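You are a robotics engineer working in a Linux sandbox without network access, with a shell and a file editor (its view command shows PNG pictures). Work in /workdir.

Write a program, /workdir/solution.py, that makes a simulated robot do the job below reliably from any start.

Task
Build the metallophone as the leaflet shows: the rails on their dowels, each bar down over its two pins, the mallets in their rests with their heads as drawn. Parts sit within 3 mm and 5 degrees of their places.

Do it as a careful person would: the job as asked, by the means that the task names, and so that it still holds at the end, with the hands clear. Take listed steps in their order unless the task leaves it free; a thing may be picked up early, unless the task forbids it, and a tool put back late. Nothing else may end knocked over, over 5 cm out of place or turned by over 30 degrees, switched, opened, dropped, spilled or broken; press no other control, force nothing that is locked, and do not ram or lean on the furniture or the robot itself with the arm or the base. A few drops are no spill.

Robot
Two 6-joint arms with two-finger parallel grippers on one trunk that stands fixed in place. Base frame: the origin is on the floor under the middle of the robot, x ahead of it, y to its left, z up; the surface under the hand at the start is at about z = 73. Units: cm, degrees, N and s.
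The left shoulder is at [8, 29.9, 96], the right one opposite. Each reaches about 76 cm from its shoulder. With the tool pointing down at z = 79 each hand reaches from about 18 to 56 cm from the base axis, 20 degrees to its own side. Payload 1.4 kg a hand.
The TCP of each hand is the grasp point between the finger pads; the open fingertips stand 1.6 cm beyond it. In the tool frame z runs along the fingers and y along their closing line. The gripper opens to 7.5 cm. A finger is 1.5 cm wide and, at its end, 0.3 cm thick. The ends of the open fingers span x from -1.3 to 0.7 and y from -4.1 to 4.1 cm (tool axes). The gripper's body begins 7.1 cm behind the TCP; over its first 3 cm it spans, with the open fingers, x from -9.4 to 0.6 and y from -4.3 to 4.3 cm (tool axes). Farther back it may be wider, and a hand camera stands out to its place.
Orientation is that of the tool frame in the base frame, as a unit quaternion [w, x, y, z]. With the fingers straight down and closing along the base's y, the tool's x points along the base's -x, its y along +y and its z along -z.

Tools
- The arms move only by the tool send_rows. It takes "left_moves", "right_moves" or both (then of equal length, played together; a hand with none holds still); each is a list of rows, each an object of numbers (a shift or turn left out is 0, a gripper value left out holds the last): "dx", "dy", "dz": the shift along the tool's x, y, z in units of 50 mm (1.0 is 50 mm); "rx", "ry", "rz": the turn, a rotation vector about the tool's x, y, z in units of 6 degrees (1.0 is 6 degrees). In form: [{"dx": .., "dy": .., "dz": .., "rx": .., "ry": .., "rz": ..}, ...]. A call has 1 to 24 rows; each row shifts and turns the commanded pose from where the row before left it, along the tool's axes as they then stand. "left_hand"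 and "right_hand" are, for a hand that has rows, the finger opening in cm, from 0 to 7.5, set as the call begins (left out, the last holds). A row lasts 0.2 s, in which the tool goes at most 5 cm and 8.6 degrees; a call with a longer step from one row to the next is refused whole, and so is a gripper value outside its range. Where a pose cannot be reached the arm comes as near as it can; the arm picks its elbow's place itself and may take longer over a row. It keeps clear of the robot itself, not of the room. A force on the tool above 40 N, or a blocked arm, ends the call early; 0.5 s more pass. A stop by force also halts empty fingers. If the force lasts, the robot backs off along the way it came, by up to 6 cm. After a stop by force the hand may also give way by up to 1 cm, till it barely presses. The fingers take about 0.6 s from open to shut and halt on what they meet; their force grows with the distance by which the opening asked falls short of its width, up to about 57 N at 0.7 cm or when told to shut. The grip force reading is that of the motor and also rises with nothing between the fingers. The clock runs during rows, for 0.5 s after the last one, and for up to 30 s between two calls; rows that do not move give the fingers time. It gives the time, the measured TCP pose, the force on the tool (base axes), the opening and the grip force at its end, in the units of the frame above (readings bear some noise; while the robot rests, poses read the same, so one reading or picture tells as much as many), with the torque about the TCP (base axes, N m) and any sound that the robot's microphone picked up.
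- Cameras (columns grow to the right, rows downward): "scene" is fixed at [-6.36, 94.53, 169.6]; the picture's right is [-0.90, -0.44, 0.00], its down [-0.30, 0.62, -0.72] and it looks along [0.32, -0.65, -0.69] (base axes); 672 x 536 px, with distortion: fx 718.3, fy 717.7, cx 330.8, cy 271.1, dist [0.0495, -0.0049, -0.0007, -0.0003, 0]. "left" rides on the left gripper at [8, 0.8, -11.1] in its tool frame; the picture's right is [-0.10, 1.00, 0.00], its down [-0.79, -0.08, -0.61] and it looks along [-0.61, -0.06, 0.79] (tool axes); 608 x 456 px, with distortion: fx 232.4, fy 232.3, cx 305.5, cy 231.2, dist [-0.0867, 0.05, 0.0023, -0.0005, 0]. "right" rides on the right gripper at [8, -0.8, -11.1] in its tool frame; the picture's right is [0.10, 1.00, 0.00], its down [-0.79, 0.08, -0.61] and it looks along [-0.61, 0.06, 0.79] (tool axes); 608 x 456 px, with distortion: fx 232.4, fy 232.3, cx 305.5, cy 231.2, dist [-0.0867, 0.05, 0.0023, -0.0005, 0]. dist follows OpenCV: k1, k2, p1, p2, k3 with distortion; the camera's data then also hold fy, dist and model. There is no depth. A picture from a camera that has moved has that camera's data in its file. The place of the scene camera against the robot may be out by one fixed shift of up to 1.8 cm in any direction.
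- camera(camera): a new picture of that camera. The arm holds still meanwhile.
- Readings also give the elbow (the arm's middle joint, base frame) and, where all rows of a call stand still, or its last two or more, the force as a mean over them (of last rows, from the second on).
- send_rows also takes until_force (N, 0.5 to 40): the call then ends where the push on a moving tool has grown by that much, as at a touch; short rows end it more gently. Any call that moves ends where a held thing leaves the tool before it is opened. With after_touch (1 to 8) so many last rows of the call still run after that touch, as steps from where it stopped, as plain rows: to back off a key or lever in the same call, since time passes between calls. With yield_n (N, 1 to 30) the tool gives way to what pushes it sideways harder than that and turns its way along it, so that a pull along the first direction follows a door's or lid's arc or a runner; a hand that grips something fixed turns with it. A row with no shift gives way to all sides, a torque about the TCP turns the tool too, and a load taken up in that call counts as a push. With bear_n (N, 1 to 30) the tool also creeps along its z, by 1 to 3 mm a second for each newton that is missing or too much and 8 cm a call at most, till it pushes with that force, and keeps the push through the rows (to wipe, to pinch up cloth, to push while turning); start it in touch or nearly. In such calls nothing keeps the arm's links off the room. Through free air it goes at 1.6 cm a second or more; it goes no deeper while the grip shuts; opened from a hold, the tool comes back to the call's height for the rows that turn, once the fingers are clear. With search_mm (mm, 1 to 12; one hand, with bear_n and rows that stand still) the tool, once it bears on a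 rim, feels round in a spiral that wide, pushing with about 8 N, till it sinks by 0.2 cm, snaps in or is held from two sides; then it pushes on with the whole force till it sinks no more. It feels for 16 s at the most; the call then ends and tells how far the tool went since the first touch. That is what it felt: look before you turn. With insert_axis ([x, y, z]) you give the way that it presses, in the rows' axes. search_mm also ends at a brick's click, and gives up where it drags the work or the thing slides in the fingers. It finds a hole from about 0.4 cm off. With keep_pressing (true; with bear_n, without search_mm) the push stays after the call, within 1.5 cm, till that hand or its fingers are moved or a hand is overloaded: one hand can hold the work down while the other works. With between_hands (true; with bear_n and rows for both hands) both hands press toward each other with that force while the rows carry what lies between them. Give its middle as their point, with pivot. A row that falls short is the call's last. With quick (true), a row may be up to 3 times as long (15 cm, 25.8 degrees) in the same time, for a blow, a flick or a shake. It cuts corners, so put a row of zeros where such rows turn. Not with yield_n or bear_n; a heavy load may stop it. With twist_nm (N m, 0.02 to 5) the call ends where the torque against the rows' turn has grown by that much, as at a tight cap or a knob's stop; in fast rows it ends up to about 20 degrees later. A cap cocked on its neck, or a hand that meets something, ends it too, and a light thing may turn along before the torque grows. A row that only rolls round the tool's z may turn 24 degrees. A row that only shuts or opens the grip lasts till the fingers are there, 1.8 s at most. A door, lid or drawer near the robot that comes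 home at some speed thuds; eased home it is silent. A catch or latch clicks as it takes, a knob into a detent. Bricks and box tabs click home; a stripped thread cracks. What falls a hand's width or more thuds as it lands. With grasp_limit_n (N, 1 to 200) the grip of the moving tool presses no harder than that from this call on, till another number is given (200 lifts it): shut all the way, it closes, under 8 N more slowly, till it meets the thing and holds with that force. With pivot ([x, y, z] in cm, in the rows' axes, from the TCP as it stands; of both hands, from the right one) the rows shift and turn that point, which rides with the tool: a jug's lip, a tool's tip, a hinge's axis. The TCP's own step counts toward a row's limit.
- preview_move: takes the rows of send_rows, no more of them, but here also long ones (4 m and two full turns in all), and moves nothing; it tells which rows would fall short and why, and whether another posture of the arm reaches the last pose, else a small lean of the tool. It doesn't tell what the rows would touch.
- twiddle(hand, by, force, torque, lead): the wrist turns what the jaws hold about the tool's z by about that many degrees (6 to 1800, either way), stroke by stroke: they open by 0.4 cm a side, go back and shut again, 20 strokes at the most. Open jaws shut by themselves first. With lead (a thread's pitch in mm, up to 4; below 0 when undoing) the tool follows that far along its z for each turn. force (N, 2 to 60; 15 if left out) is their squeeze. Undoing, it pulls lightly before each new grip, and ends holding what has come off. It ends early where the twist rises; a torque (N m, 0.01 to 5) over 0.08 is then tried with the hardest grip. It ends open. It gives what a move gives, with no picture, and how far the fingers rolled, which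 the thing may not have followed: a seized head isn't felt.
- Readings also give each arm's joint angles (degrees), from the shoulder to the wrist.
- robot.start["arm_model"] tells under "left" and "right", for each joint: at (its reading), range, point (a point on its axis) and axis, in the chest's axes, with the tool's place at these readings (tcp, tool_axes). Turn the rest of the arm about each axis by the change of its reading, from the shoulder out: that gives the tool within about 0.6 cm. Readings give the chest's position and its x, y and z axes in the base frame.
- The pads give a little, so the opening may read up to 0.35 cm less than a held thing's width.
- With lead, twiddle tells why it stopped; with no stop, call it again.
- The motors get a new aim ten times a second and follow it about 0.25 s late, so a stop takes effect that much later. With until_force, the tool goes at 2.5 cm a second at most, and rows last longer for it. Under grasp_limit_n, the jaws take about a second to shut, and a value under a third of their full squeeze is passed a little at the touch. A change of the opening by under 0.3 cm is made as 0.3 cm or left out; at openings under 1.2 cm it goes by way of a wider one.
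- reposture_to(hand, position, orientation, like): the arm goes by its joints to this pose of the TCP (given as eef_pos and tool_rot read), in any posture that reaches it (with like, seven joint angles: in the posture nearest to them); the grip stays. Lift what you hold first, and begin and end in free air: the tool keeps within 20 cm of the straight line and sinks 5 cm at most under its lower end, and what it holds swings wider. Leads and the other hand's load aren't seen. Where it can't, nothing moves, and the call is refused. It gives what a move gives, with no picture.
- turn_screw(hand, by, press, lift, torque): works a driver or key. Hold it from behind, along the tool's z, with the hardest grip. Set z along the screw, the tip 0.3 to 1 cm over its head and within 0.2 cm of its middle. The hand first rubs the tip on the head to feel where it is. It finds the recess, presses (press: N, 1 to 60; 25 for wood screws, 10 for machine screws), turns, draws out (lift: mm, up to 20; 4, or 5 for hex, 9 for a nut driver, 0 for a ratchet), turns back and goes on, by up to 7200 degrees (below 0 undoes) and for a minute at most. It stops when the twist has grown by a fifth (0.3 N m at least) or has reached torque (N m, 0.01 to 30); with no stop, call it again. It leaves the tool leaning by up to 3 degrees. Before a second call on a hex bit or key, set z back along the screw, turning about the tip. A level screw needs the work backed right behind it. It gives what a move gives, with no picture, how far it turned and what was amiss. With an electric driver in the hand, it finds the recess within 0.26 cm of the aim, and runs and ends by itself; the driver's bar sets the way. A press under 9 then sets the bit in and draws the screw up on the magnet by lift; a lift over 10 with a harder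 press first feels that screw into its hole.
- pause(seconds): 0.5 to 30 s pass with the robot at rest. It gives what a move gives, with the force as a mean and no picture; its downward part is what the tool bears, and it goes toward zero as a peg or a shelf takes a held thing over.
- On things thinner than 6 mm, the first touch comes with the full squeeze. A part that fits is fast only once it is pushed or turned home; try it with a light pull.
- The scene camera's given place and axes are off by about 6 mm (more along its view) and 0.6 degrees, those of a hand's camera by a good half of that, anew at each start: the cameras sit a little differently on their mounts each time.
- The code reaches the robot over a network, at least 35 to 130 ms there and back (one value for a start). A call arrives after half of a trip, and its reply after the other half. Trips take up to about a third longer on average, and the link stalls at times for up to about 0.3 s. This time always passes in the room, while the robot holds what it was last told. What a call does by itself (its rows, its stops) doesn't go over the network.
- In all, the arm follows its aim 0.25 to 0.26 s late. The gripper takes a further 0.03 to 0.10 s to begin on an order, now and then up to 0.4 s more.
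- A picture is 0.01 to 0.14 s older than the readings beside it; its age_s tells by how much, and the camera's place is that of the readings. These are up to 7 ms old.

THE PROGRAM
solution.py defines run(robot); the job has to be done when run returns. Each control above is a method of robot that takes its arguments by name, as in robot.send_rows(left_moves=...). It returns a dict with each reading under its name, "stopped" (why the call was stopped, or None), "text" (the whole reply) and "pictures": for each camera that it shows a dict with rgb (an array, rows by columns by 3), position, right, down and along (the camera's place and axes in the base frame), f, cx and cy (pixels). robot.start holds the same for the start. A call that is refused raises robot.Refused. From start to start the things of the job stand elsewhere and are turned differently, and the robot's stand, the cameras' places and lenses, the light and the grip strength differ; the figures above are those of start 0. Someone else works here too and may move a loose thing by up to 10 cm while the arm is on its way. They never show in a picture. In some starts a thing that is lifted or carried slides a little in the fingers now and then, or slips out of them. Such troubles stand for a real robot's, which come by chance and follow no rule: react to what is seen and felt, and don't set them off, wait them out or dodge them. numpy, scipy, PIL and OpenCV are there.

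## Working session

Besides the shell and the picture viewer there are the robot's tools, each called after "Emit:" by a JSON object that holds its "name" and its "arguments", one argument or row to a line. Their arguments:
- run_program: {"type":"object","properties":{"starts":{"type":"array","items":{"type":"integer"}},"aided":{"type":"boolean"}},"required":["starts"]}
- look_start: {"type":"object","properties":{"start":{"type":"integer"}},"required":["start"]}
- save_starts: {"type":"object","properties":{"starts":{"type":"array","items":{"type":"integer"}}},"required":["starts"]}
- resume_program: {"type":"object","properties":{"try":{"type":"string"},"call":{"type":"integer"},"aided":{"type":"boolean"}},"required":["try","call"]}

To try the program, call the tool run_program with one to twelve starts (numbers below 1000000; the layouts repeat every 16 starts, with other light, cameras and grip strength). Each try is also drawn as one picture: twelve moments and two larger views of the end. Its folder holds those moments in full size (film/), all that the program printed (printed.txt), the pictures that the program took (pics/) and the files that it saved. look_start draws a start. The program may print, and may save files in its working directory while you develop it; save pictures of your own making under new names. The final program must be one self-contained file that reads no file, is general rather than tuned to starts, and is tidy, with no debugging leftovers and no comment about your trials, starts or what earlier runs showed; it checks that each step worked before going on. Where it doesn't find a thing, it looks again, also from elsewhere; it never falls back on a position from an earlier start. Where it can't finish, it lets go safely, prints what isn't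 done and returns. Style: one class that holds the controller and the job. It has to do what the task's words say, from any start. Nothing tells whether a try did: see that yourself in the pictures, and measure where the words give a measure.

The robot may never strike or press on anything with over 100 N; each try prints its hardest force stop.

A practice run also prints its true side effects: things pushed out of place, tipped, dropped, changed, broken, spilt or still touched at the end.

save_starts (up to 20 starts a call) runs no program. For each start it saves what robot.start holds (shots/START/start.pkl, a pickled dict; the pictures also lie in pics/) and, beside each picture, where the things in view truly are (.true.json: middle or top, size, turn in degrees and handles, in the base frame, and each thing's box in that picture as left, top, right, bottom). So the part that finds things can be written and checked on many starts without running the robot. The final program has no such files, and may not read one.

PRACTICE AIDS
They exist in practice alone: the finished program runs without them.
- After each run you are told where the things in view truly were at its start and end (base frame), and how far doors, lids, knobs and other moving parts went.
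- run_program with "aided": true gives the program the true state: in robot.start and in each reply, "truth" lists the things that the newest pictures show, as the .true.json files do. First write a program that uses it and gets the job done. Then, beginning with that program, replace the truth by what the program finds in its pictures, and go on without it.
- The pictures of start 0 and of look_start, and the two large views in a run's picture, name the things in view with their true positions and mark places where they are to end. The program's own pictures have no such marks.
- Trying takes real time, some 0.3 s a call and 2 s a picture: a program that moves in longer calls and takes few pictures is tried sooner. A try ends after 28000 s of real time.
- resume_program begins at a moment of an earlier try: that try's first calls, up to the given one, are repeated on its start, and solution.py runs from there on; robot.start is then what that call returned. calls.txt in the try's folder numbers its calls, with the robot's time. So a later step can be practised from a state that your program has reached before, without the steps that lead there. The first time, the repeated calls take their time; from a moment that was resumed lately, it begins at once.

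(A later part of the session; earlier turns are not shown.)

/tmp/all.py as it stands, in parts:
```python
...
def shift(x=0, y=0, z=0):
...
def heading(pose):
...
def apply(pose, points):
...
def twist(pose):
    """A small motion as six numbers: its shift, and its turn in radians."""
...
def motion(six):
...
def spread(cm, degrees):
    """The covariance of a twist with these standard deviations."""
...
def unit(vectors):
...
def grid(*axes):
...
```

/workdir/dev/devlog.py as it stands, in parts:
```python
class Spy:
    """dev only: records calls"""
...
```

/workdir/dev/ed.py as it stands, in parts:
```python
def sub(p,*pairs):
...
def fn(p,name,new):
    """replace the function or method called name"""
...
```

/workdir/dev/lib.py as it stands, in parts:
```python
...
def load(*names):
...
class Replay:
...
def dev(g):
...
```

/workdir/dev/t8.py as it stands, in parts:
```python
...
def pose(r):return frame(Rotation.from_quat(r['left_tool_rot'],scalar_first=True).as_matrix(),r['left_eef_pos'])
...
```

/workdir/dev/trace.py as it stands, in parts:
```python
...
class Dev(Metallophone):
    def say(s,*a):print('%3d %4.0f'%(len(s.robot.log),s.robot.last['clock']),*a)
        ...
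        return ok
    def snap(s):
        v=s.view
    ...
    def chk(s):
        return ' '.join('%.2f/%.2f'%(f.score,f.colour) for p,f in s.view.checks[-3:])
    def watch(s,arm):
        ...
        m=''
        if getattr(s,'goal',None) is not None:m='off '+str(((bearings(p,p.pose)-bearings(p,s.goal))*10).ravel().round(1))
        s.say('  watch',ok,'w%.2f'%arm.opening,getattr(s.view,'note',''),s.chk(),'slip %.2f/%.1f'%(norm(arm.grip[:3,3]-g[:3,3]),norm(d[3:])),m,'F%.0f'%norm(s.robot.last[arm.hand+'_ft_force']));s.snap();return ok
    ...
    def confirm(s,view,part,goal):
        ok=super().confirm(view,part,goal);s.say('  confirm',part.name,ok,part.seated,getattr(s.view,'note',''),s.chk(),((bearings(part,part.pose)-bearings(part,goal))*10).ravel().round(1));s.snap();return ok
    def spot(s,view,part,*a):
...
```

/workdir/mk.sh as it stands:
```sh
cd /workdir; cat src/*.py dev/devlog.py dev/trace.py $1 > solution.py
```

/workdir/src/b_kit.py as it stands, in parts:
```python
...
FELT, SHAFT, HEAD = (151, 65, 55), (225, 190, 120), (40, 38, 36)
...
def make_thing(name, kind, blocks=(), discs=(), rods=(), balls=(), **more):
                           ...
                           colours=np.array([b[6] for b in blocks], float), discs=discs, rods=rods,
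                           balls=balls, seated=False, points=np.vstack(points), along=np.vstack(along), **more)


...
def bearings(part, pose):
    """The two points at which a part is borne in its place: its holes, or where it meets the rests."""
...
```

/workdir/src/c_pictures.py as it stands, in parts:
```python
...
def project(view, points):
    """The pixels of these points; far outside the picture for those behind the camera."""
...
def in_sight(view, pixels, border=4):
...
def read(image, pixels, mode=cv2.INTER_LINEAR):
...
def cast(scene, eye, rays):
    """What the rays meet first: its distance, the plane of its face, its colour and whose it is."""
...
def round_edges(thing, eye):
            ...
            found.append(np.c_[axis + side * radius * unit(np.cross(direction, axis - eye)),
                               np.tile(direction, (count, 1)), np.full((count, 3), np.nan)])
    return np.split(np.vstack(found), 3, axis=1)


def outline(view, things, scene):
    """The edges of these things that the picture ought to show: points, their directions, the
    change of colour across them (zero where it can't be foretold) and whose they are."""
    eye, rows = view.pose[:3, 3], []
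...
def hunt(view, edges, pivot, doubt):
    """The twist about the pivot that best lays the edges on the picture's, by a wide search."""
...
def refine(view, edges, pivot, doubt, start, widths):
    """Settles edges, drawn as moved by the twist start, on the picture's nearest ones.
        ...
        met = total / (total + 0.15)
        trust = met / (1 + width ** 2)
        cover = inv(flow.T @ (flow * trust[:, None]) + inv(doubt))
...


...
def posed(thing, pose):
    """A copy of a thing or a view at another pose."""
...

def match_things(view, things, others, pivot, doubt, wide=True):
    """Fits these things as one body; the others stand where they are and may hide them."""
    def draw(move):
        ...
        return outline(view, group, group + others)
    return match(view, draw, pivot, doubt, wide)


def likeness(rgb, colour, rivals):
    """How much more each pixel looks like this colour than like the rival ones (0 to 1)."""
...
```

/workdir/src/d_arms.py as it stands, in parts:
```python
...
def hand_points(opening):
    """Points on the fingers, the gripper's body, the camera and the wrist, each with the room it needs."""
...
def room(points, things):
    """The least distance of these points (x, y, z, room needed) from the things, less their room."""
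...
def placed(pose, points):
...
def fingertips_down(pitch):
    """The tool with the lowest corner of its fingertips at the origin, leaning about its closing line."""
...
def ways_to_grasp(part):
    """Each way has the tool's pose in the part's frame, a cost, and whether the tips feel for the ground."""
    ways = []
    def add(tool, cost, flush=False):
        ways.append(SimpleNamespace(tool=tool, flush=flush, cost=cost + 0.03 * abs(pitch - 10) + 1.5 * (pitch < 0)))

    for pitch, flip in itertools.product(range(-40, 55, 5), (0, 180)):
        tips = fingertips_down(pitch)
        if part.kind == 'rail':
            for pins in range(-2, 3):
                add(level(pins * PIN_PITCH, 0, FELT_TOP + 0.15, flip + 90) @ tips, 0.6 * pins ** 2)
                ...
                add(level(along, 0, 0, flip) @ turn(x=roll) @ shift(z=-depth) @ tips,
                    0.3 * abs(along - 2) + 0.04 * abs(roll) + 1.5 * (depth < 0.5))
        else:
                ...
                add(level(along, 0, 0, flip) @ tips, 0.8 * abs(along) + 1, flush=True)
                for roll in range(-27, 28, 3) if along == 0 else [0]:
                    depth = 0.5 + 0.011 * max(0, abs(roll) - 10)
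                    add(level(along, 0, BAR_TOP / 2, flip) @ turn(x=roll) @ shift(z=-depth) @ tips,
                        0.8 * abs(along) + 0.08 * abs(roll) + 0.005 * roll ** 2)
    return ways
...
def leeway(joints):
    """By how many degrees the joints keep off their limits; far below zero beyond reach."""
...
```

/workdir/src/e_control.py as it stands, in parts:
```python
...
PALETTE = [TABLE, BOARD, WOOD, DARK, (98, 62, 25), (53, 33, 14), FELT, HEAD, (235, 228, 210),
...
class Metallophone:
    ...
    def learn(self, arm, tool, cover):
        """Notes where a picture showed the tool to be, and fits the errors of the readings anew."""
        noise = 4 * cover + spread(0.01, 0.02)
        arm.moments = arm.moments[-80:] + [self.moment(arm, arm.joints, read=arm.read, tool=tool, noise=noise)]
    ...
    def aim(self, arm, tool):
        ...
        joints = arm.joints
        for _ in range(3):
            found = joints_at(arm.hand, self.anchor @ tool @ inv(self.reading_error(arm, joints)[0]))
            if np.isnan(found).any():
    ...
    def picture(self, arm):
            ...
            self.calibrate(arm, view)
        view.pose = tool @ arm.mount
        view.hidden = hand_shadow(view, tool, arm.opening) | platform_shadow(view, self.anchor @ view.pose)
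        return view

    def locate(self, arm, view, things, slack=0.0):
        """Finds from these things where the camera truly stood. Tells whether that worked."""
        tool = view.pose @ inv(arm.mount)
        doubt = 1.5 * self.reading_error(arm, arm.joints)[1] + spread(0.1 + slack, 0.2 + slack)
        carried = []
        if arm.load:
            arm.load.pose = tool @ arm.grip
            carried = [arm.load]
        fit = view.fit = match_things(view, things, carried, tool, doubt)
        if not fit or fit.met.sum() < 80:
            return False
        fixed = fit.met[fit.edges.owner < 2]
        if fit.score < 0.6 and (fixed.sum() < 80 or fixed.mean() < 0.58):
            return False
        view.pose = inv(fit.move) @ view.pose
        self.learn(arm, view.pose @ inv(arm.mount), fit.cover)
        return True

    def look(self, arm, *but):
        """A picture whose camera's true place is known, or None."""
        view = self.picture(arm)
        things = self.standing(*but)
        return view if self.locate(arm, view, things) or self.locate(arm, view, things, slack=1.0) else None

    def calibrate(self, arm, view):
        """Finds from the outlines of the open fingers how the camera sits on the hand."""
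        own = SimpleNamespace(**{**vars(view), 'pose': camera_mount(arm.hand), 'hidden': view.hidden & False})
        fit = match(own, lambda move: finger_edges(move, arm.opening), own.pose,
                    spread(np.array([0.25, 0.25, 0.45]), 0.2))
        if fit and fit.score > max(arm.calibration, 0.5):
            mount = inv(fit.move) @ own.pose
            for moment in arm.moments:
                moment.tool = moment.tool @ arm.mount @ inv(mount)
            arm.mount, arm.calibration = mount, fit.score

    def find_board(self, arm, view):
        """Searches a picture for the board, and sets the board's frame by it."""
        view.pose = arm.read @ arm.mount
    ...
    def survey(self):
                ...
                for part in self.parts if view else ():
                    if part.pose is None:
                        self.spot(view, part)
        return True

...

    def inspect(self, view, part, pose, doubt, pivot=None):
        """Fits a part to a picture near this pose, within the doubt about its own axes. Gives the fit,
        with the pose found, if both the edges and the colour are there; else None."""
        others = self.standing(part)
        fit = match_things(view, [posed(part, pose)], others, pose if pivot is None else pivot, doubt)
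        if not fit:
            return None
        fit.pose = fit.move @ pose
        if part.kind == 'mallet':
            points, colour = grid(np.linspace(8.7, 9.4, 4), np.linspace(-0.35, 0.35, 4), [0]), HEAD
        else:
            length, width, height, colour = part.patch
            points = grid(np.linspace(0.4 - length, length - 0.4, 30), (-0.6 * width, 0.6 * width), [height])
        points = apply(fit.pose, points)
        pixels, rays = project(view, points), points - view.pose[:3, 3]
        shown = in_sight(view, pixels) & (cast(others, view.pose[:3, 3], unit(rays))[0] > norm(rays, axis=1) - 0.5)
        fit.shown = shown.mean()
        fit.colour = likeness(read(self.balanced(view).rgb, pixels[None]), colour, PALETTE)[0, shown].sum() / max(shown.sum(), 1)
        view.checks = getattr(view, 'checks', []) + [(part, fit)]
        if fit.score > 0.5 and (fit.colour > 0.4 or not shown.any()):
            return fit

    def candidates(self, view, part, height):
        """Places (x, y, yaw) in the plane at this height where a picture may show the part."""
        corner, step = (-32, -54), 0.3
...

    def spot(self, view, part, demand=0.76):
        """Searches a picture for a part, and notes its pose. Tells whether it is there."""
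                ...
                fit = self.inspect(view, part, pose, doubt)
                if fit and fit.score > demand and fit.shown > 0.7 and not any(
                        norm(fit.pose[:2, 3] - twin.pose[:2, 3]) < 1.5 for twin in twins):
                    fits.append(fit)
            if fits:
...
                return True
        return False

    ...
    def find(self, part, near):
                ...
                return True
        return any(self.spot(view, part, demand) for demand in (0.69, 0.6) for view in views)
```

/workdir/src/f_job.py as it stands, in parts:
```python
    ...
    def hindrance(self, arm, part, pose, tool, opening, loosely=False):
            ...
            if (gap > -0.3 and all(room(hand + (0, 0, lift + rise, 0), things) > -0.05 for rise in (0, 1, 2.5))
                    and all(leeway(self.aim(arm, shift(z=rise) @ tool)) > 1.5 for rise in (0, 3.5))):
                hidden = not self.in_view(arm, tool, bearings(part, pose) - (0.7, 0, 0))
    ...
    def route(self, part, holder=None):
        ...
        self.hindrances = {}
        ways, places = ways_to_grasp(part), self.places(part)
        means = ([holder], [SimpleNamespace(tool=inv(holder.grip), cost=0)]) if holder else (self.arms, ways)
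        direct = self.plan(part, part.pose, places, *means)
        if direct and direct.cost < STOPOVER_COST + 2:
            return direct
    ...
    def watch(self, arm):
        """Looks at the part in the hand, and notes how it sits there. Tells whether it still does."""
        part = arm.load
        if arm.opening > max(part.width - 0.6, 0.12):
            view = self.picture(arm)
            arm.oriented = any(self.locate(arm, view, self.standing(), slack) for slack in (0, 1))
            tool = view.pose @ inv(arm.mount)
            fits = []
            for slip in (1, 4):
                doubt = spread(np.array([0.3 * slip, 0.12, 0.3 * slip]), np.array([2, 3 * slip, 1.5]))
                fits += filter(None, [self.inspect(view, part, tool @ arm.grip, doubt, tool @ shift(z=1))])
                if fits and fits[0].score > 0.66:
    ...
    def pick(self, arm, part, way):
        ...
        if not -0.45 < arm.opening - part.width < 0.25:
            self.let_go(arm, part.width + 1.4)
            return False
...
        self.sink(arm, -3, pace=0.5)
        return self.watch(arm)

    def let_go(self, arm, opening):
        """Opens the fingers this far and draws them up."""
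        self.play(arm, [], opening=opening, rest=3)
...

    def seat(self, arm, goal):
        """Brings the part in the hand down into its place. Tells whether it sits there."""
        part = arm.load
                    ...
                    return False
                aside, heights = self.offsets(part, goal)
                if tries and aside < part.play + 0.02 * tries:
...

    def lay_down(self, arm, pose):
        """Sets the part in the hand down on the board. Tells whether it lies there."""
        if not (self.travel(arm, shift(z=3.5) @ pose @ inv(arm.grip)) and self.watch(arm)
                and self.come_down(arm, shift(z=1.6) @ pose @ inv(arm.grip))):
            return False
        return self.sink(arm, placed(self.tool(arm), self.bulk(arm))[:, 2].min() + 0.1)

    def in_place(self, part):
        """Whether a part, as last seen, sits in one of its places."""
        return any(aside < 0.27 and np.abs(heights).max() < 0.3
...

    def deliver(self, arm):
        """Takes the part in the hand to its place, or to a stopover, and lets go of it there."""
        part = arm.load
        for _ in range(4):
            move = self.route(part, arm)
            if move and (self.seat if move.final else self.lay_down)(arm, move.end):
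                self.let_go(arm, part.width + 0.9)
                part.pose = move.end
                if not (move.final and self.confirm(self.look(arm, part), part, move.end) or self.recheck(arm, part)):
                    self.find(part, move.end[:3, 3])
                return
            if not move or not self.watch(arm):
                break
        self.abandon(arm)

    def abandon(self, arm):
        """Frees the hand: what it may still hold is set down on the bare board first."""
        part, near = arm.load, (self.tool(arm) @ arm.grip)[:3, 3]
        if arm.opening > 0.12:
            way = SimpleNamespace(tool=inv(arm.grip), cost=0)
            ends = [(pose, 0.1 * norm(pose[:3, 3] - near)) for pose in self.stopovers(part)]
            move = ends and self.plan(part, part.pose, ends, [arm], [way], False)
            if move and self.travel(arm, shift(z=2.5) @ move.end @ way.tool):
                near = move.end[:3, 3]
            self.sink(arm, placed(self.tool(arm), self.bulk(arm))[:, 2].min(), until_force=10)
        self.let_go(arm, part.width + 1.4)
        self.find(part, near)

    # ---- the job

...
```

View /workdir/v/a.png

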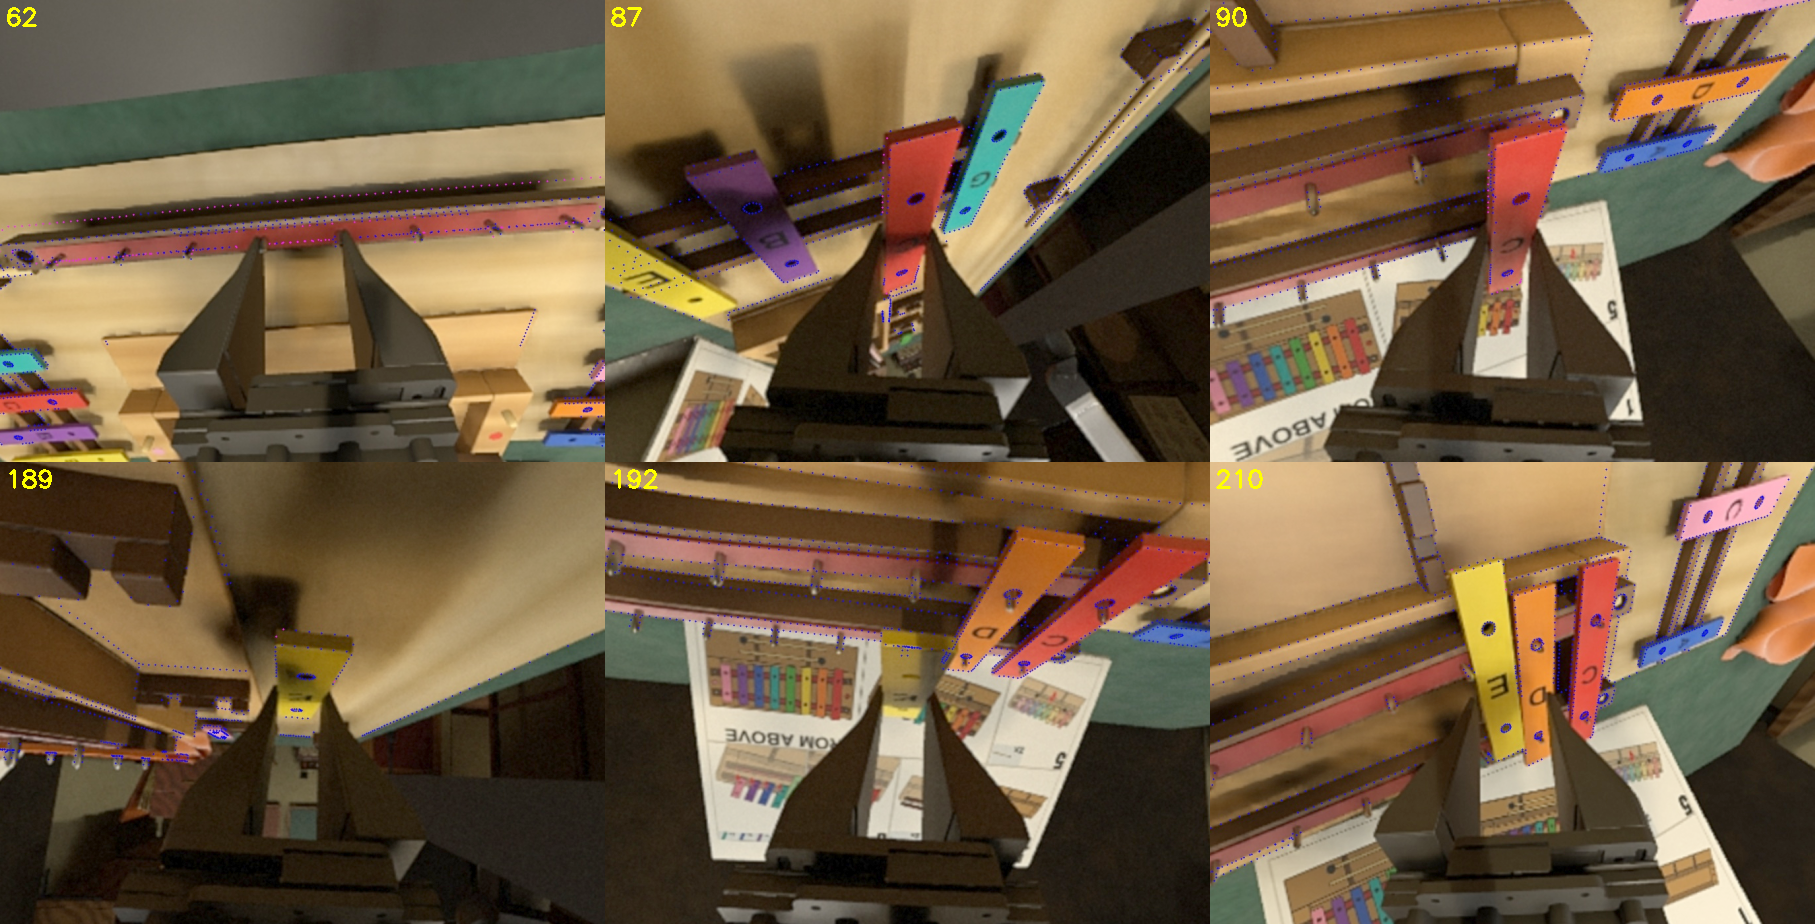

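```bash
cd /workdir/dev; python - <<'E'
import pickle
for n in range(16):
    st=pickle.load(open(f'/workdir/shots/{n}/start.pkl','rb'));print(n,st['left_eef_pos'],st['right_eef_pos'],end=' | ' if n%2==0 else '\n')
E
python - <<'E'
from ed import *
fn('src/c_pictures.py','match','''
def match(view, draw, pivot, doubt):
    """Fits the edges that draw(move) gives to the picture, from where they are and from where a wide
    search puts them. Gives the better fit (its move, the covariance of its twist about the pivot,
    the edges and how well each was met), or None."""
    first, fits = draw(np.eye(4)), []
    for wide in (False, True) if len(first.points) > 12 else ():
        found = hunt(view, first, pivot, doubt) if wide else np.zeros(6)
        for widths in ((2.5, 1.8, 1.3), (1.3, 1.0, 0.8, 0.8)):
            edges = draw(pivot @ motion(found) @ inv(pivot)) if found.any() else first
            if len(edges.points) <= 12:
                break
            found, cover, met = refine(view, edges, pivot, doubt, found, widths)
        else:
            fits.append(SimpleNamespace(move=pivot @ motion(found) @ inv(pivot), twist=found, cover=cover,
                                        edges=edges, met=met, score=met.mean()))
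            if met.mean() > 0.8:
                break
    return max(fits, key=lambda fit: fit.score - 0.003 * fit.twist @ inv(doubt) @ fit.twist, default=None)
''')
sub('src/c_pictures.py',"def match_things(view, things, others, pivot, doubt, wide=True):","def match_things(view, things, others, pivot, doubt):","match(view, draw, pivot, doubt, wide)","match(view, draw, pivot, doubt)",
"trust = met / (1 + width ** 2)","trust = met / (1 + width ** 2) * min(1, 80 / len(met))      # neighbouring points err alike",
"""                               np.tile(direction, (count, 1)), np.full((count, 3), np.nan)])
""","""                               np.tile(direction, (count, 1)), np.full((count, 3), np.nan)])
        if thing.balls:     # the free end of a mallet's shaft
            across = unit(np.cross(direction, a - eye))
            rim = a + radius * np.cross(direction, across) * np.sign(direction @ (eye - a))
            found.append(np.c_[rim + np.outer(np.linspace(-0.1, 0.1, 5), across), np.tile(across, (5, 1)),
                               np.full((5, 3), np.nan)])
""")
sub('src/b_kit.py',"balls=balls, seated=False,","balls=balls, seated=False, merit=0, missed=[],")
sub('src/d_arms.py',"cost=cost + 0.03 * abs(pitch - 10) + 1.5 * (pitch < 0)))","cost=cost + lean))",
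"        tips = fingertips_down(pitch)\n","        tips = fingertips_down(pitch)\n        lean = 0.03 * abs(pitch - 10) + 1.5 * (pitch < 0) + 0.025 * max(0, pitch - 25) ** 2\n",
"0.3 * abs(along - 2) + 0.04 * abs(roll) + 1.5 * (depth < 0.5))","0.3 * abs(along - 2) + 0.04 * abs(roll) + 1.5 * (depth < 0.5) + 2 * (flip == 0))",
"range(-27, 28, 3) if along == 0 else [0]","range(-24, 25, 3) if along == 0 else (-12, 0, 12)",
"0.8 * abs(along) + 0.08 * abs(roll) + 0.005 * roll ** 2)","0.8 * abs(along) + 0.05 * abs(roll) + 0.008 * roll ** 2 + 1.5 * max(0, abs(roll) - 15))")
sub('src/e_control.py',"noise = 4 * cover + spread(0.01, 0.02)","noise = cover + spread(0.01, 0.02)")
fn('src/e_control.py','locate','''
    def locate(self, arm, view, things, slack=0.0):
        """Finds from these things where the camera truly stood. Tells whether that worked."""
        tool = view.pose @ inv(arm.mount)
        doubt = 1.5 * self.reading_error(arm, arm.joints)[1] + spread(0.1 + slack, 0.2 + slack)
        fit = view.fit = match_things(view, things, view.carried, tool, doubt)
        if not fit or fit.met.sum() < 80:
            return False
        fixed = fit.met[fit.edges.owner < 2]
        if fit.score < 0.6 and (fixed.sum() < 80 or fixed.mean() < 0.58):
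            return False
        view.pose = inv(fit.move) @ view.pose
        self.learn(arm, view.pose @ inv(arm.mount), fit.cover)
        return True

    def follow_box(self, view, things, cm, degrees):
        """Fits the box, with what is seated on it, within this doubt. Tells whether it is seen there."""
        built = [thing for thing in things if thing is self.box or thing.seated]
        others = [thing for thing in things if thing is not self.box and not thing.seated] + view.carried
        doubt = spread(np.array([cm, cm, 0.001]), np.array([0.001, 0.001, degrees]))
        fit = view.box = match_things(view, built, others, self.box.pose, doubt)
        if not fit or fit.met.sum() < 100:
            return False
        if fit.score > 0.58:
            for thing in [self.box] + [part for part in self.parts if part.seated]:
                thing.pose = fit.move @ thing.pose
        return fit.score > 0.58

    def orient(self, arm, view, *but):
        """Finds where the camera stood, and where the box stands, which may have been moved."""
        things = self.standing(*but)
        located = self.locate(arm, view, things)
        if not (located and self.follow_box(view, things, 0.05, 0.15)):
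            if len(outline(view, [self.box], things).points) > 150:
                any(self.follow_box(view, things, cm, degrees) for cm, degrees in ((0.5, 1.5), (3, 5)))
        return located or any(self.locate(arm, view, things, slack) for slack in (0.2, 1))
''')
fn('src/e_control.py','look','''
    def look(self, arm, *but):
        """A picture whose camera's true place is known, or None."""
        view = self.picture(arm)
        return view if self.orient(arm, view, *but) else None
''')
sub('src/e_control.py',"        view.pose = tool @ arm.mount\n        view.hidden","        view.pose = tool @ arm.mount\n        view.carried = [posed(arm.load, tool @ arm.grip)] if arm.load else []\n        view.hidden")
fn('src/e_control.py','inspect','''
    def inspect(self, view, part, pose, doubt, pivot=None):
        """Fits a part to a picture near this pose, within the doubt about its own axes or the pivot's.
        Gives the fit, with the pose found, or None."""
        fit = match_things(view, [posed(part, pose)], self.standing(part), pose if pivot is None else pivot, doubt)
        if fit:
            fit.pose = fit.move @ pose
            view.checks = getattr(view, 'checks', []) + [(part, fit)]
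        return fit

    def colouring(self, view, part, pose):
        """How well a picture shows the part's colour at this pose (0 to 1); 0 if much of it is hidden."""
        if part.kind == 'mallet':
            points, colour = grid(np.linspace(8.7, 9.4, 4), np.linspace(-0.35, 0.35, 4), [0]), HEAD
        else:
            length, width, height, colour = part.patch
            points = grid(np.linspace(0.4 - length, length - 0.4, 30), (-0.6 * width, 0.6 * width), [height])
        points, eye = apply(pose, points), view.pose[:3, 3]
        pixels = project(view, points)
        shown = in_sight(view, pixels) & (cast(self.standing(part), eye, points - eye)[0] > 0.98)
        if shown.mean() < 0.7:
            return 0
        return likeness(read(self.balanced(view).rgb, pixels[None]), colour, PALETTE)[0, shown].mean()
''')
sub('src/e_control.py',"def spot(self, view, part, demand=0.76):","def spot(self, view, part, demand=0.91):",
"""                if fit and fit.score > demand and fit.shown > 0.7 and not any(
                        norm(fit.pose[:2, 3] - twin.pose[:2, 3]) < 1.5 for twin in twins):
                    fits.append(fit)
            if fits:
                part.pose = self.settled(view, part, max(fits, key=lambda fit: fit.score + 0.2 * fit.colour))
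                return True
""","""                if fit and not any(norm(fit.pose[:2, 3] - twin.pose[:2, 3]) < 1.5 for twin in twins):
                    fit.colour = self.colouring(view, part, fit.pose)
                    fit.merit = (fit.score + 0.2 * fit.colour) * (fit.colour > 0.3)
                    fits.append(fit)
            best = max(fits, key=lambda fit: fit.merit, default=None)
            if best and best.merit > demand:
                part.pose, part.merit = self.settled(view, part, best), best.merit
                return True
""","for demand in (0.69, 0.6)","for demand in (0.84, 0.76)",
"""                    if part.pose is None:
                        self.spot(view, part)
""","""                    if part.merit < 0.97:
                        self.spot(view, part, max(0.91, part.merit))
""")
fn('src/f_job.py','watch','''
    def holding(self, arm):
        return arm.opening > max(arm.load.width - 0.6, 0.12)

    def watch(self, arm):
        """Looks at the part in the hand, and notes how it sits there. Tells whether that is seen."""
        part = arm.load
        if not self.holding(arm):
            return False
        view = self.picture(arm)
        oriented = self.orient(arm, view)
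        tool, best = view.pose @ inv(arm.mount), None
        for cm, degrees, enough in ((0.15, 1, 0.72), (0.6, 5, 0.6), (1.5, 18, 0)):
            doubt = spread(np.array([cm, 0.1, cm]), np.array([1 + degrees / 6, degrees, 1 + degrees / 12]))
            fit = self.inspect(view, part, tool @ arm.grip, doubt, tool @ shift(z=1))
            if fit and (not best or fit.score > best.score + 0.08 and fit.met.sum() > best.met.sum()):
                best = fit
            if best and best.score > enough:
                break
        if best and best.score > 0.45:
            arm.grip = inv(tool) @ best.pose
        part.pose = tool @ arm.grip
        return oriented and bool(best) and best.score > 0.45
''')
sub('src/f_job.py',"""            self.let_go(arm, part.width + 1.4)
            return False
        arm.load, arm.grip, part.seated = part, inv(way.tool), False
        self.sink(arm, -3, pace=0.5)
        return self.watch(arm)
""","""            self.let_go(arm, part.width + 1.4)
            part.missed.append(way.tool)
            return False
        arm.load, arm.grip, part.seated = part, inv(way.tool), False
        self.sink(arm, -3, pace=0.5)
        self.watch(arm)
        return self.holding(arm)
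""",
"""        part = arm.load

        def above(gap):
            return shift(z=part.travel + gap) @ goal @ inv(arm.grip)

        def press(depth, circling=0.0):
            self.sink(arm, depth, circling=circling)
            return self.watch(arm) and arm.oriented
""","""        part = arm.load

        def above(gap):
            return shift(z=part.travel + gap) @ self.box.pose @ place @ inv(arm.grip)

        def press(depth, circling=0.0):
            self.sink(arm, depth, circling=circling)
            return self.watch(arm)
""","def seat(self, arm, goal):\n        \"\"\"Brings the part in the hand down into its place. Tells whether it sits there.\"\"\"","def seat(self, arm, place):\n        \"\"\"Brings the part in the hand down into this place on the box. Tells whether it sits there.\"\"\"",
"        for _ in range(3):\n            for tries","        for _ in range(4):\n            for tries")
s=open('/workdir/src/f_job.py').read()
i=s.index("def seat(");j=s.index("def lay_down(")
s=s[:i]+s[i:j].replace("self.offsets(part, goal)","self.offsets(part, self.box.pose @ place)")+s[j:]
open('/workdir/src/f_job.py','w').write(s)
fn('src/f_job.py','confirm','''
    def confirm(self, view, part, place):
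        """Looks for a part at this place on the box, and notes whether it sits there. Tells if it is seen."""
        goal = self.box.pose @ place
        free = view and self.inspect(view, part, goal, spread(np.array([0.3, 0.2, 0.3]), 2))
        if not free or free.score < 0.55:
            return False
        flat = self.inspect(view, part, goal, spread(np.array([0.15, 0.1, 0.01]), np.array([0.05, 0.05, 0.7])))
        part.pose = flat.pose if flat and flat.score > free.score - 0.04 else free.pose
        part.seated = self.in_place(part)
        return True
''')
fn('src/f_job.py','deliver','''
    def deliver(self, arm):
        """Takes the part in the hand to its place, or to a stopover, and lets go of it there."""
        part = arm.load
        for _ in range(3):
            move = self.holding(arm) and self.route(part, arm)
            if not move:
                break
            place = inv(self.box.pose) @ move.end
            if self.seat(arm, place) if move.final else self.lay_down(arm, move.end):
                self.let_go(arm, part.width + 0.9)
                part.pose = move.end
                if not (move.final and self.confirm(self.look(arm, part), part, place) or self.recheck(arm, part)):
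                    self.find(part, move.end[:3, 3])
                return
        self.abandon(arm)
''')
fn('src/f_job.py','abandon','''
    def abandon(self, arm):
        """Frees the hand, and finds the part again. If it is still held, it is set down on the board first."""
        part = arm.load
        if self.holding(arm):
            ends = [(pose, 0.1 * norm(pose[:3, 3] - part.pose[:3, 3])) for pose in self.stopovers(part)]
            ways = [SimpleNamespace(tool=inv(arm.grip), cost=0)]
            move = ends and self.plan(part, part.pose, ends, [arm], ways, final=False)
            if not (move and self.lay_down(arm, move.end)) and self.holding(arm):
                self.sink(arm, placed(self.tool(arm), self.bulk(arm))[:, 2].min(), until_force=6)
        near = (self.tool(arm) @ arm.grip)[:3, 3]
        self.let_go(arm, part.width + 1.4)
        self.find(part, near)
''')
fn('src/f_job.py','lay_down','''
    def lay_down(self, arm, pose):
        """Sets the part in the hand down on the board. Tells whether it lies there."""
        if not self.travel(arm, shift(z=3.5) @ pose @ inv(arm.grip)):
            return False
        self.watch(arm)
        return (self.holding(arm) and self.come_down(arm, shift(z=1.6) @ pose @ inv(arm.grip))
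                and self.sink(arm, placed(self.tool(arm), self.bulk(arm))[:, 2].min() + 0.1))
''')
sub('src/f_job.py',"""        ways, places = ways_to_grasp(part), self.places(part)
""","""        ways, places = ways_to_grasp(part), self.places(part)
        for way, missed in itertools.product(ways, part.missed):
            way.cost += 8 * np.exp(-norm(twist(inv(missed) @ way.tool) * (1, 1, 1, 4, 4, 4)) ** 2 / 2)
""","""                    and all(leeway(self.aim""","""                    and room(placed(shift(z=lift) @ tool, hand_points(part.width)), things[:-1]) > -0.05
                    and all(leeway(self.aim""")
sub('dev/trace.py',"'%.2f/%.2f'%(f.score,f.colour)","'%.2f'%f.score+('/%.2f'%f.colour if hasattr(f,'colour') else '')",
"bearings(p,s.goal))","bearings(p,s.box.pose@s.goal))","bearings(part,goal))","bearings(part,s.box.pose@goal))",
"    def snap(s):","""    def follow_box(s,view,things,cm,degrees):
        ok=super().follow_box(view,things,cm,degrees);f=view.box
        view.note=getattr(view,'note','')+(' box %.2f/%d %s'%(f.score,f.met.sum(),'%.1f,%.1f,%.1f'%(10*s.box.pose[0,3]-58,10*s.box.pose[1,3],heading(s.box.pose))) if f else ' box none')
        if cm>.1:s.say('   box hunt',cm,ok,view.note)
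        return ok
    def snap(s):""")
E
cat > t15.py <<'E'
# replays the pictures of a run through the current vision code, with the logged poses of the old run unknown: survey only
from lib import *
g=load();dev(g);globals().update(g)
import os;os.chdir('/tmp')
s=Dev(Spy(Replay(sys.argv[1])));t=time.time()
try:s.build()
except Exception as e:print(repr(e))
print(time.time()-t)
E
timeout 500 python t15.py 014 | cut -c1-190 | tail -n +10 | head -48
```

```text
0 [26.8, 28.95, 99.09] [27.19, -1.78, 96.24] | 1 [33.98, 20.31, 96.25] [26.66, -6.16, 96.24]
2 [22.96, 50.13, 96.16] [26.38, -6.82, 100.21] | 3 [33.21, 27.25, 96.19] [26.96, -4.81, 98.25]
4 [27.78, 57.48, 96.28] [26.98, -4.79, 96.2] | 5 [27.73, 44.02, 96.18] [29.59, -15.44, 102.42]
6 [24.58, 48.26, 96.09] [26.11, -7.81, 101.09] | 7 [29.63, 15.53, 100.11] [30.44, -13.99, 101.46]
8 [27.89, 44.07, 99.0] [35.29, -17.74, 96.23] | 9 [26.12, 46.09, 101.36] [31.84, -10.43, 96.29]
10 [30.98, 24.38, 99.91] [27.03, -4.63, 96.2] | 11 [30.87, 31.38, 96.23] [27.15, -3.27, 96.24]
12 [32.41, 22.15, 96.19] [27.01, -4.77, 96.24] | 13 [28.39, 27.39, 96.2] [27.25, -3.69, 96.29]
14 [30.92, 24.8, 96.22] [26.58, -6.31, 101.57] | 15 [32.18, 22.83, 101.05] [32.23, -8.58, 96.24]
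  8   22   spot blue bar [13.59 28.54  1.2 ] 90 tilt 0 0.42/0.43 0.40/0.40 0.85 cam 0.81/819 d0.32/0.5 box 0.82/542 0.0,-0.2,0.1 up 0.62
 11   31   spot orange bar [ 8.18 28.44  1.2 ] 90 tilt 0 0.80/0.00 0.85/1.00 0.86 cam 0.77/1164 d0.98/3.2 box 0.73/379 0.1,0.0,0.1 up 0.15
 11   31   spot teal bar [ -2.57 -28.49   1.2 ] 90 tilt 0 0.86/1.00 0.53/0.46 0.86 cam 0.77/1164 d0.98/3.2 box 0.73/379 0.1,0.0,0.1 up 0.18
 11   31   spot mallet [-11.1  -28.09   1.42] -90 tilt 0 0.60/0.00 0.59/0.37 0.83 cam 0.77/1164 d0.98/3.2 box 0.73/379 0.1,0.0,0.1 
 13   36 ROUTE rail left final c2 t0/0 l20/11  0s
 16   44   recheck True cam 0.79/1118 d0.16/0.4 box 0.61/142 0.1,0.4,-0.0 0.84 0.84 [-0.02  0.   -0.    0.   -0.   -0.01]
 18   47   recheck True cam 0.78/1030 d0.06/0.1 box 0.50/70 0.1,0.4,-0.0 0.83 0.83 [ 0.03  0.01 -0.   -0.    0.   -0.01]
 23   55    box hunt 0.5 False cam 0.78/1078 d0.08/0.1 box 0.54/82 0.1,0.4,-0.0 box 0.56/83 0.1,0.4,-0.0
 23   55    box hunt 3 False cam 0.78/1078 d0.08/0.1 box 0.54/82 0.1,0.4,-0.0 box 0.56/83 0.1,0.4,-0.0 box 0.56/83 0.1,0.4,-0.0
 23   55   watch True w4.07 cam 0.78/1078 d0.08/0.1 box 0.54/82 0.1,0.4,-0.0 box 0.56/83 0.1,0.4,-0.0 box 0.56/83 0.1,0.4,-0.0 0.81 slip 0.08/0.3  F2
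 23   55  route rail left final c1 t0/0 l20/11  0s
 25   61   watch True w4.07 cam 0.76/389 d0.18/0.3 box 0.75/270 -0.0,0.3,0.0 0.83 slip 0.01/0.1 off [ 1.3 -2.5 33.4  2.1 -2.5 33.4] F2
 27   63   watch True w4.07 cam 0.77/369 d0.03/0.1 box 0.79/268 -0.1,0.3,-0.0 0.75 slip 0.02/0.1 off [-2.1  1.9 16.3 -0.8  1.9 15.6] F6
 29   66   watch True w4.07 cam 0.76/339 d0.08/0.1 box 0.77/237 -0.2,0.3,0.0 0.75 slip 0.01/0.0 off [ 1.4 -1.2 18.9 -0.7 -1.1 18.4] F1
 31   68   watch True w4.07 cam 0.77/343 d0.04/0.1 box 0.78/245 -0.3,0.3,0.0 0.76 slip 0.01/0.1 off [ 1.1 -0.3 15.4 -0.2 -0.2 15.6] F1
 33   71   watch True w4.07 cam 0.77/335 d0.07/0.1 box 0.78/239 -0.3,0.2,-0.0 0.74 slip 0.01/0.1 off [ 1.4 -0.3 12.2  0.4 -0.2 12.3] F3
 35   76   watch True w4.07 cam 0.78/333 d0.03/0.1 box 0.79/244 -0.3,0.2,-0.0 0.74 slip 0.01/0.1 off [ 1.4 -0.1 12.3  0.2 -0.1  9.9] F2
 37   79   watch True w4.07 cam 0.78/343 d0.08/0.1 box 0.79/241 -0.5,0.2,-0.0 0.75 slip 0.01/0.0 off [ 1.4  1.1 18.4  0.4  1.1 15.5] F2
 37   79   CIRCLE
 39   81   watch True w4.07 cam 0.78/349 d0.08/0.1 box 0.78/244 -0.4,0.2,-0.0 0.75 slip 0.01/0.1 off [-0.5 -0.5 19.4 -1.1 -0.5 20. ] F2
 41   84   watch True w4.07 cam 0.78/327 d0.09/0.0 box 0.78/227 -0.4,0.2,-0.0 0.73 slip 0.00/0.0 off [ 1.8 -0.6 17.7  0.8 -0.5 18.4] F5
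 43   86   watch True w4.07 cam 0.78/339 d0.10/0.2 box 0.79/247 -0.5,0.1,-0.0 0.74 slip 0.01/0.0 off [ 1.6 -0.6 16.6  0.7 -0.6 16.6] F1
 45   89   watch True w4.07 cam 0.78/349 d0.04/0.0 box 0.78/244 -0.5,0.1,-0.0 0.74 slip 0.00/0.0 off [-0.6 -0.3 16.7  0.2 -0.3 17.1] F1
 47   91   watch True w4.07 cam 0.78/341 d0.03/0.1 box 0.79/265 -0.5,0.1,-0.0 0.71 0.71 slip 0.01/0.0 off [-0.4  0.1  6.5  1.   0.1  6.7] F0
 49   94   watch True w4.07 cam 0.79/370 d0.01/0.1 box 0.80/302 -0.5,0.1,-0.0 0.73 slip 0.01/0.1 off [-0.8  0.4  0.4  0.6  0.4  0.3] F1
 52   98   confirm rail True True cam 0.69/556 d0.11/0.2 box 0.66/400 -0.6,0.0,-0.0 0.74 0.74 [-0.9  0.5  0.   0.3  0.5 -0. ]
 52   98 ROUTE rail left final c7 t5/5 l19/18  0s
 55  104   recheck True cam 0.79/656 d0.10/0.2 box 0.30/9 -0.6,0.0,-0.0 0.85 0.85 [-0.04 -0.01  0.    0.    0.    0.02]
 57  106   recheck True cam 0.79/615 d0.08/0.2 box 0.34/5 -0.6,0.0,-0.0 0.85 0.84 [-0.   -0.01 -0.    0.   -0.    0.01]
 62  115   watch True w4.07 cam 0.79/622 d0.09/0.2 box 0.37/5 -0.6,0.0,-0.0 0.64 0.64 slip 0.09/0.3  F2
 62  115  route rail left final c5 t5/5 l20/18  0s
 64  120   watch True w4.07 cam 0.77/794 d0.14/0.2 box 0.76/592 -0.6,0.1,-0.0 0.82 slip 0.04/0.1 off [ 3.  -1.9 34.   3.6 -1.9 33.6] F2
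 66  123   watch True w4.07 cam 0.78/959 d0.09/0.3 box 0.77/678 -0.6,0.1,-0.0 0.68 0.68 slip 0.02/0.2 off [ 1.2 -0.8 19.7  0.  -0.9 19.8] F1
 68  126   watch True w4.07 cam 0.78/949 d0.03/0.1 box 0.78/673 -0.6,0.1,0.0 0.68 0.68 slip 0.01/0.1 off [ 1.1  0.3 17.   1.   0.3 17.8] F1
 70  128   watch True w4.07 cam 0.77/924 d0.03/0.1 box 0.77/660 -0.7,0.1,0.0 0.68 0.68 slip 0.00/0.1 off [-0.1 -0.  15.3  0.1 -0.  14.9] F1
 72  131   watch True w4.07 cam 0.77/878 d0.04/0.1 box 0.77/662 -0.7,0.1,0.0 0.67 0.67 slip 0.02/0.1 off [-0.5  0.1  5.7 -0.1  0.1  4.9] F2
 74  133   watch True w4.07 cam 0.77/843 d0.03/0.1 box 0.77/646 -0.7,0.1,0.0 0.66 0.70 slip 0.01/0.0 off [-0.3 -0.1  0.3  0.2 -0.1 -0.6] F1
 77  137   confirm rail True True cam 0.78/1059 d0.05/0.1 box 0.77/722 -0.7,0.2,0.0 0.73 0.71 [-0.2  0.4 -0.  -0.   0.4 -0. ]
 77  137 ROUTE red bar right STOP [ -8. -16.   0.] -60 c10 t10/10 l22/15  8s
 80  148   recheck True cam 0.69/811 d0.29/0.6 box 0.66/201 -0.9,0.2,-0.1 0.83 0.83 [-0.04  0.01 -0.   -0.    0.01 -0.22]
 82  150   recheck True cam 0.66/569 d0.06/0.1 box 0.59/77 -0.9,0.2,-0.1 0.73 0.73 [-0.    0.01 -0.   -0.   -0.   -0.01]
 87  159   watch True w2.05 cam 0.70/530 d0.08/0.1 box 0.76/28 -0.9,0.2,-0.1 0.28 0.59 0.49 slip 1.60/16.6  F1
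 87  159  route red bar right STOP [-6. 12.  0.] 90 c9 t38/27 l24/17  0s
 90  167   watch True w2.01 cam 0.75/758 d0.58/0.9 box 0.70/400 -0.9,0.1,-0.1 0.60 0.58 0.59 slip 0.15/0.4  F2
AssertionError((91, 'camera', 'send_rows'))
53.77116918563843
```

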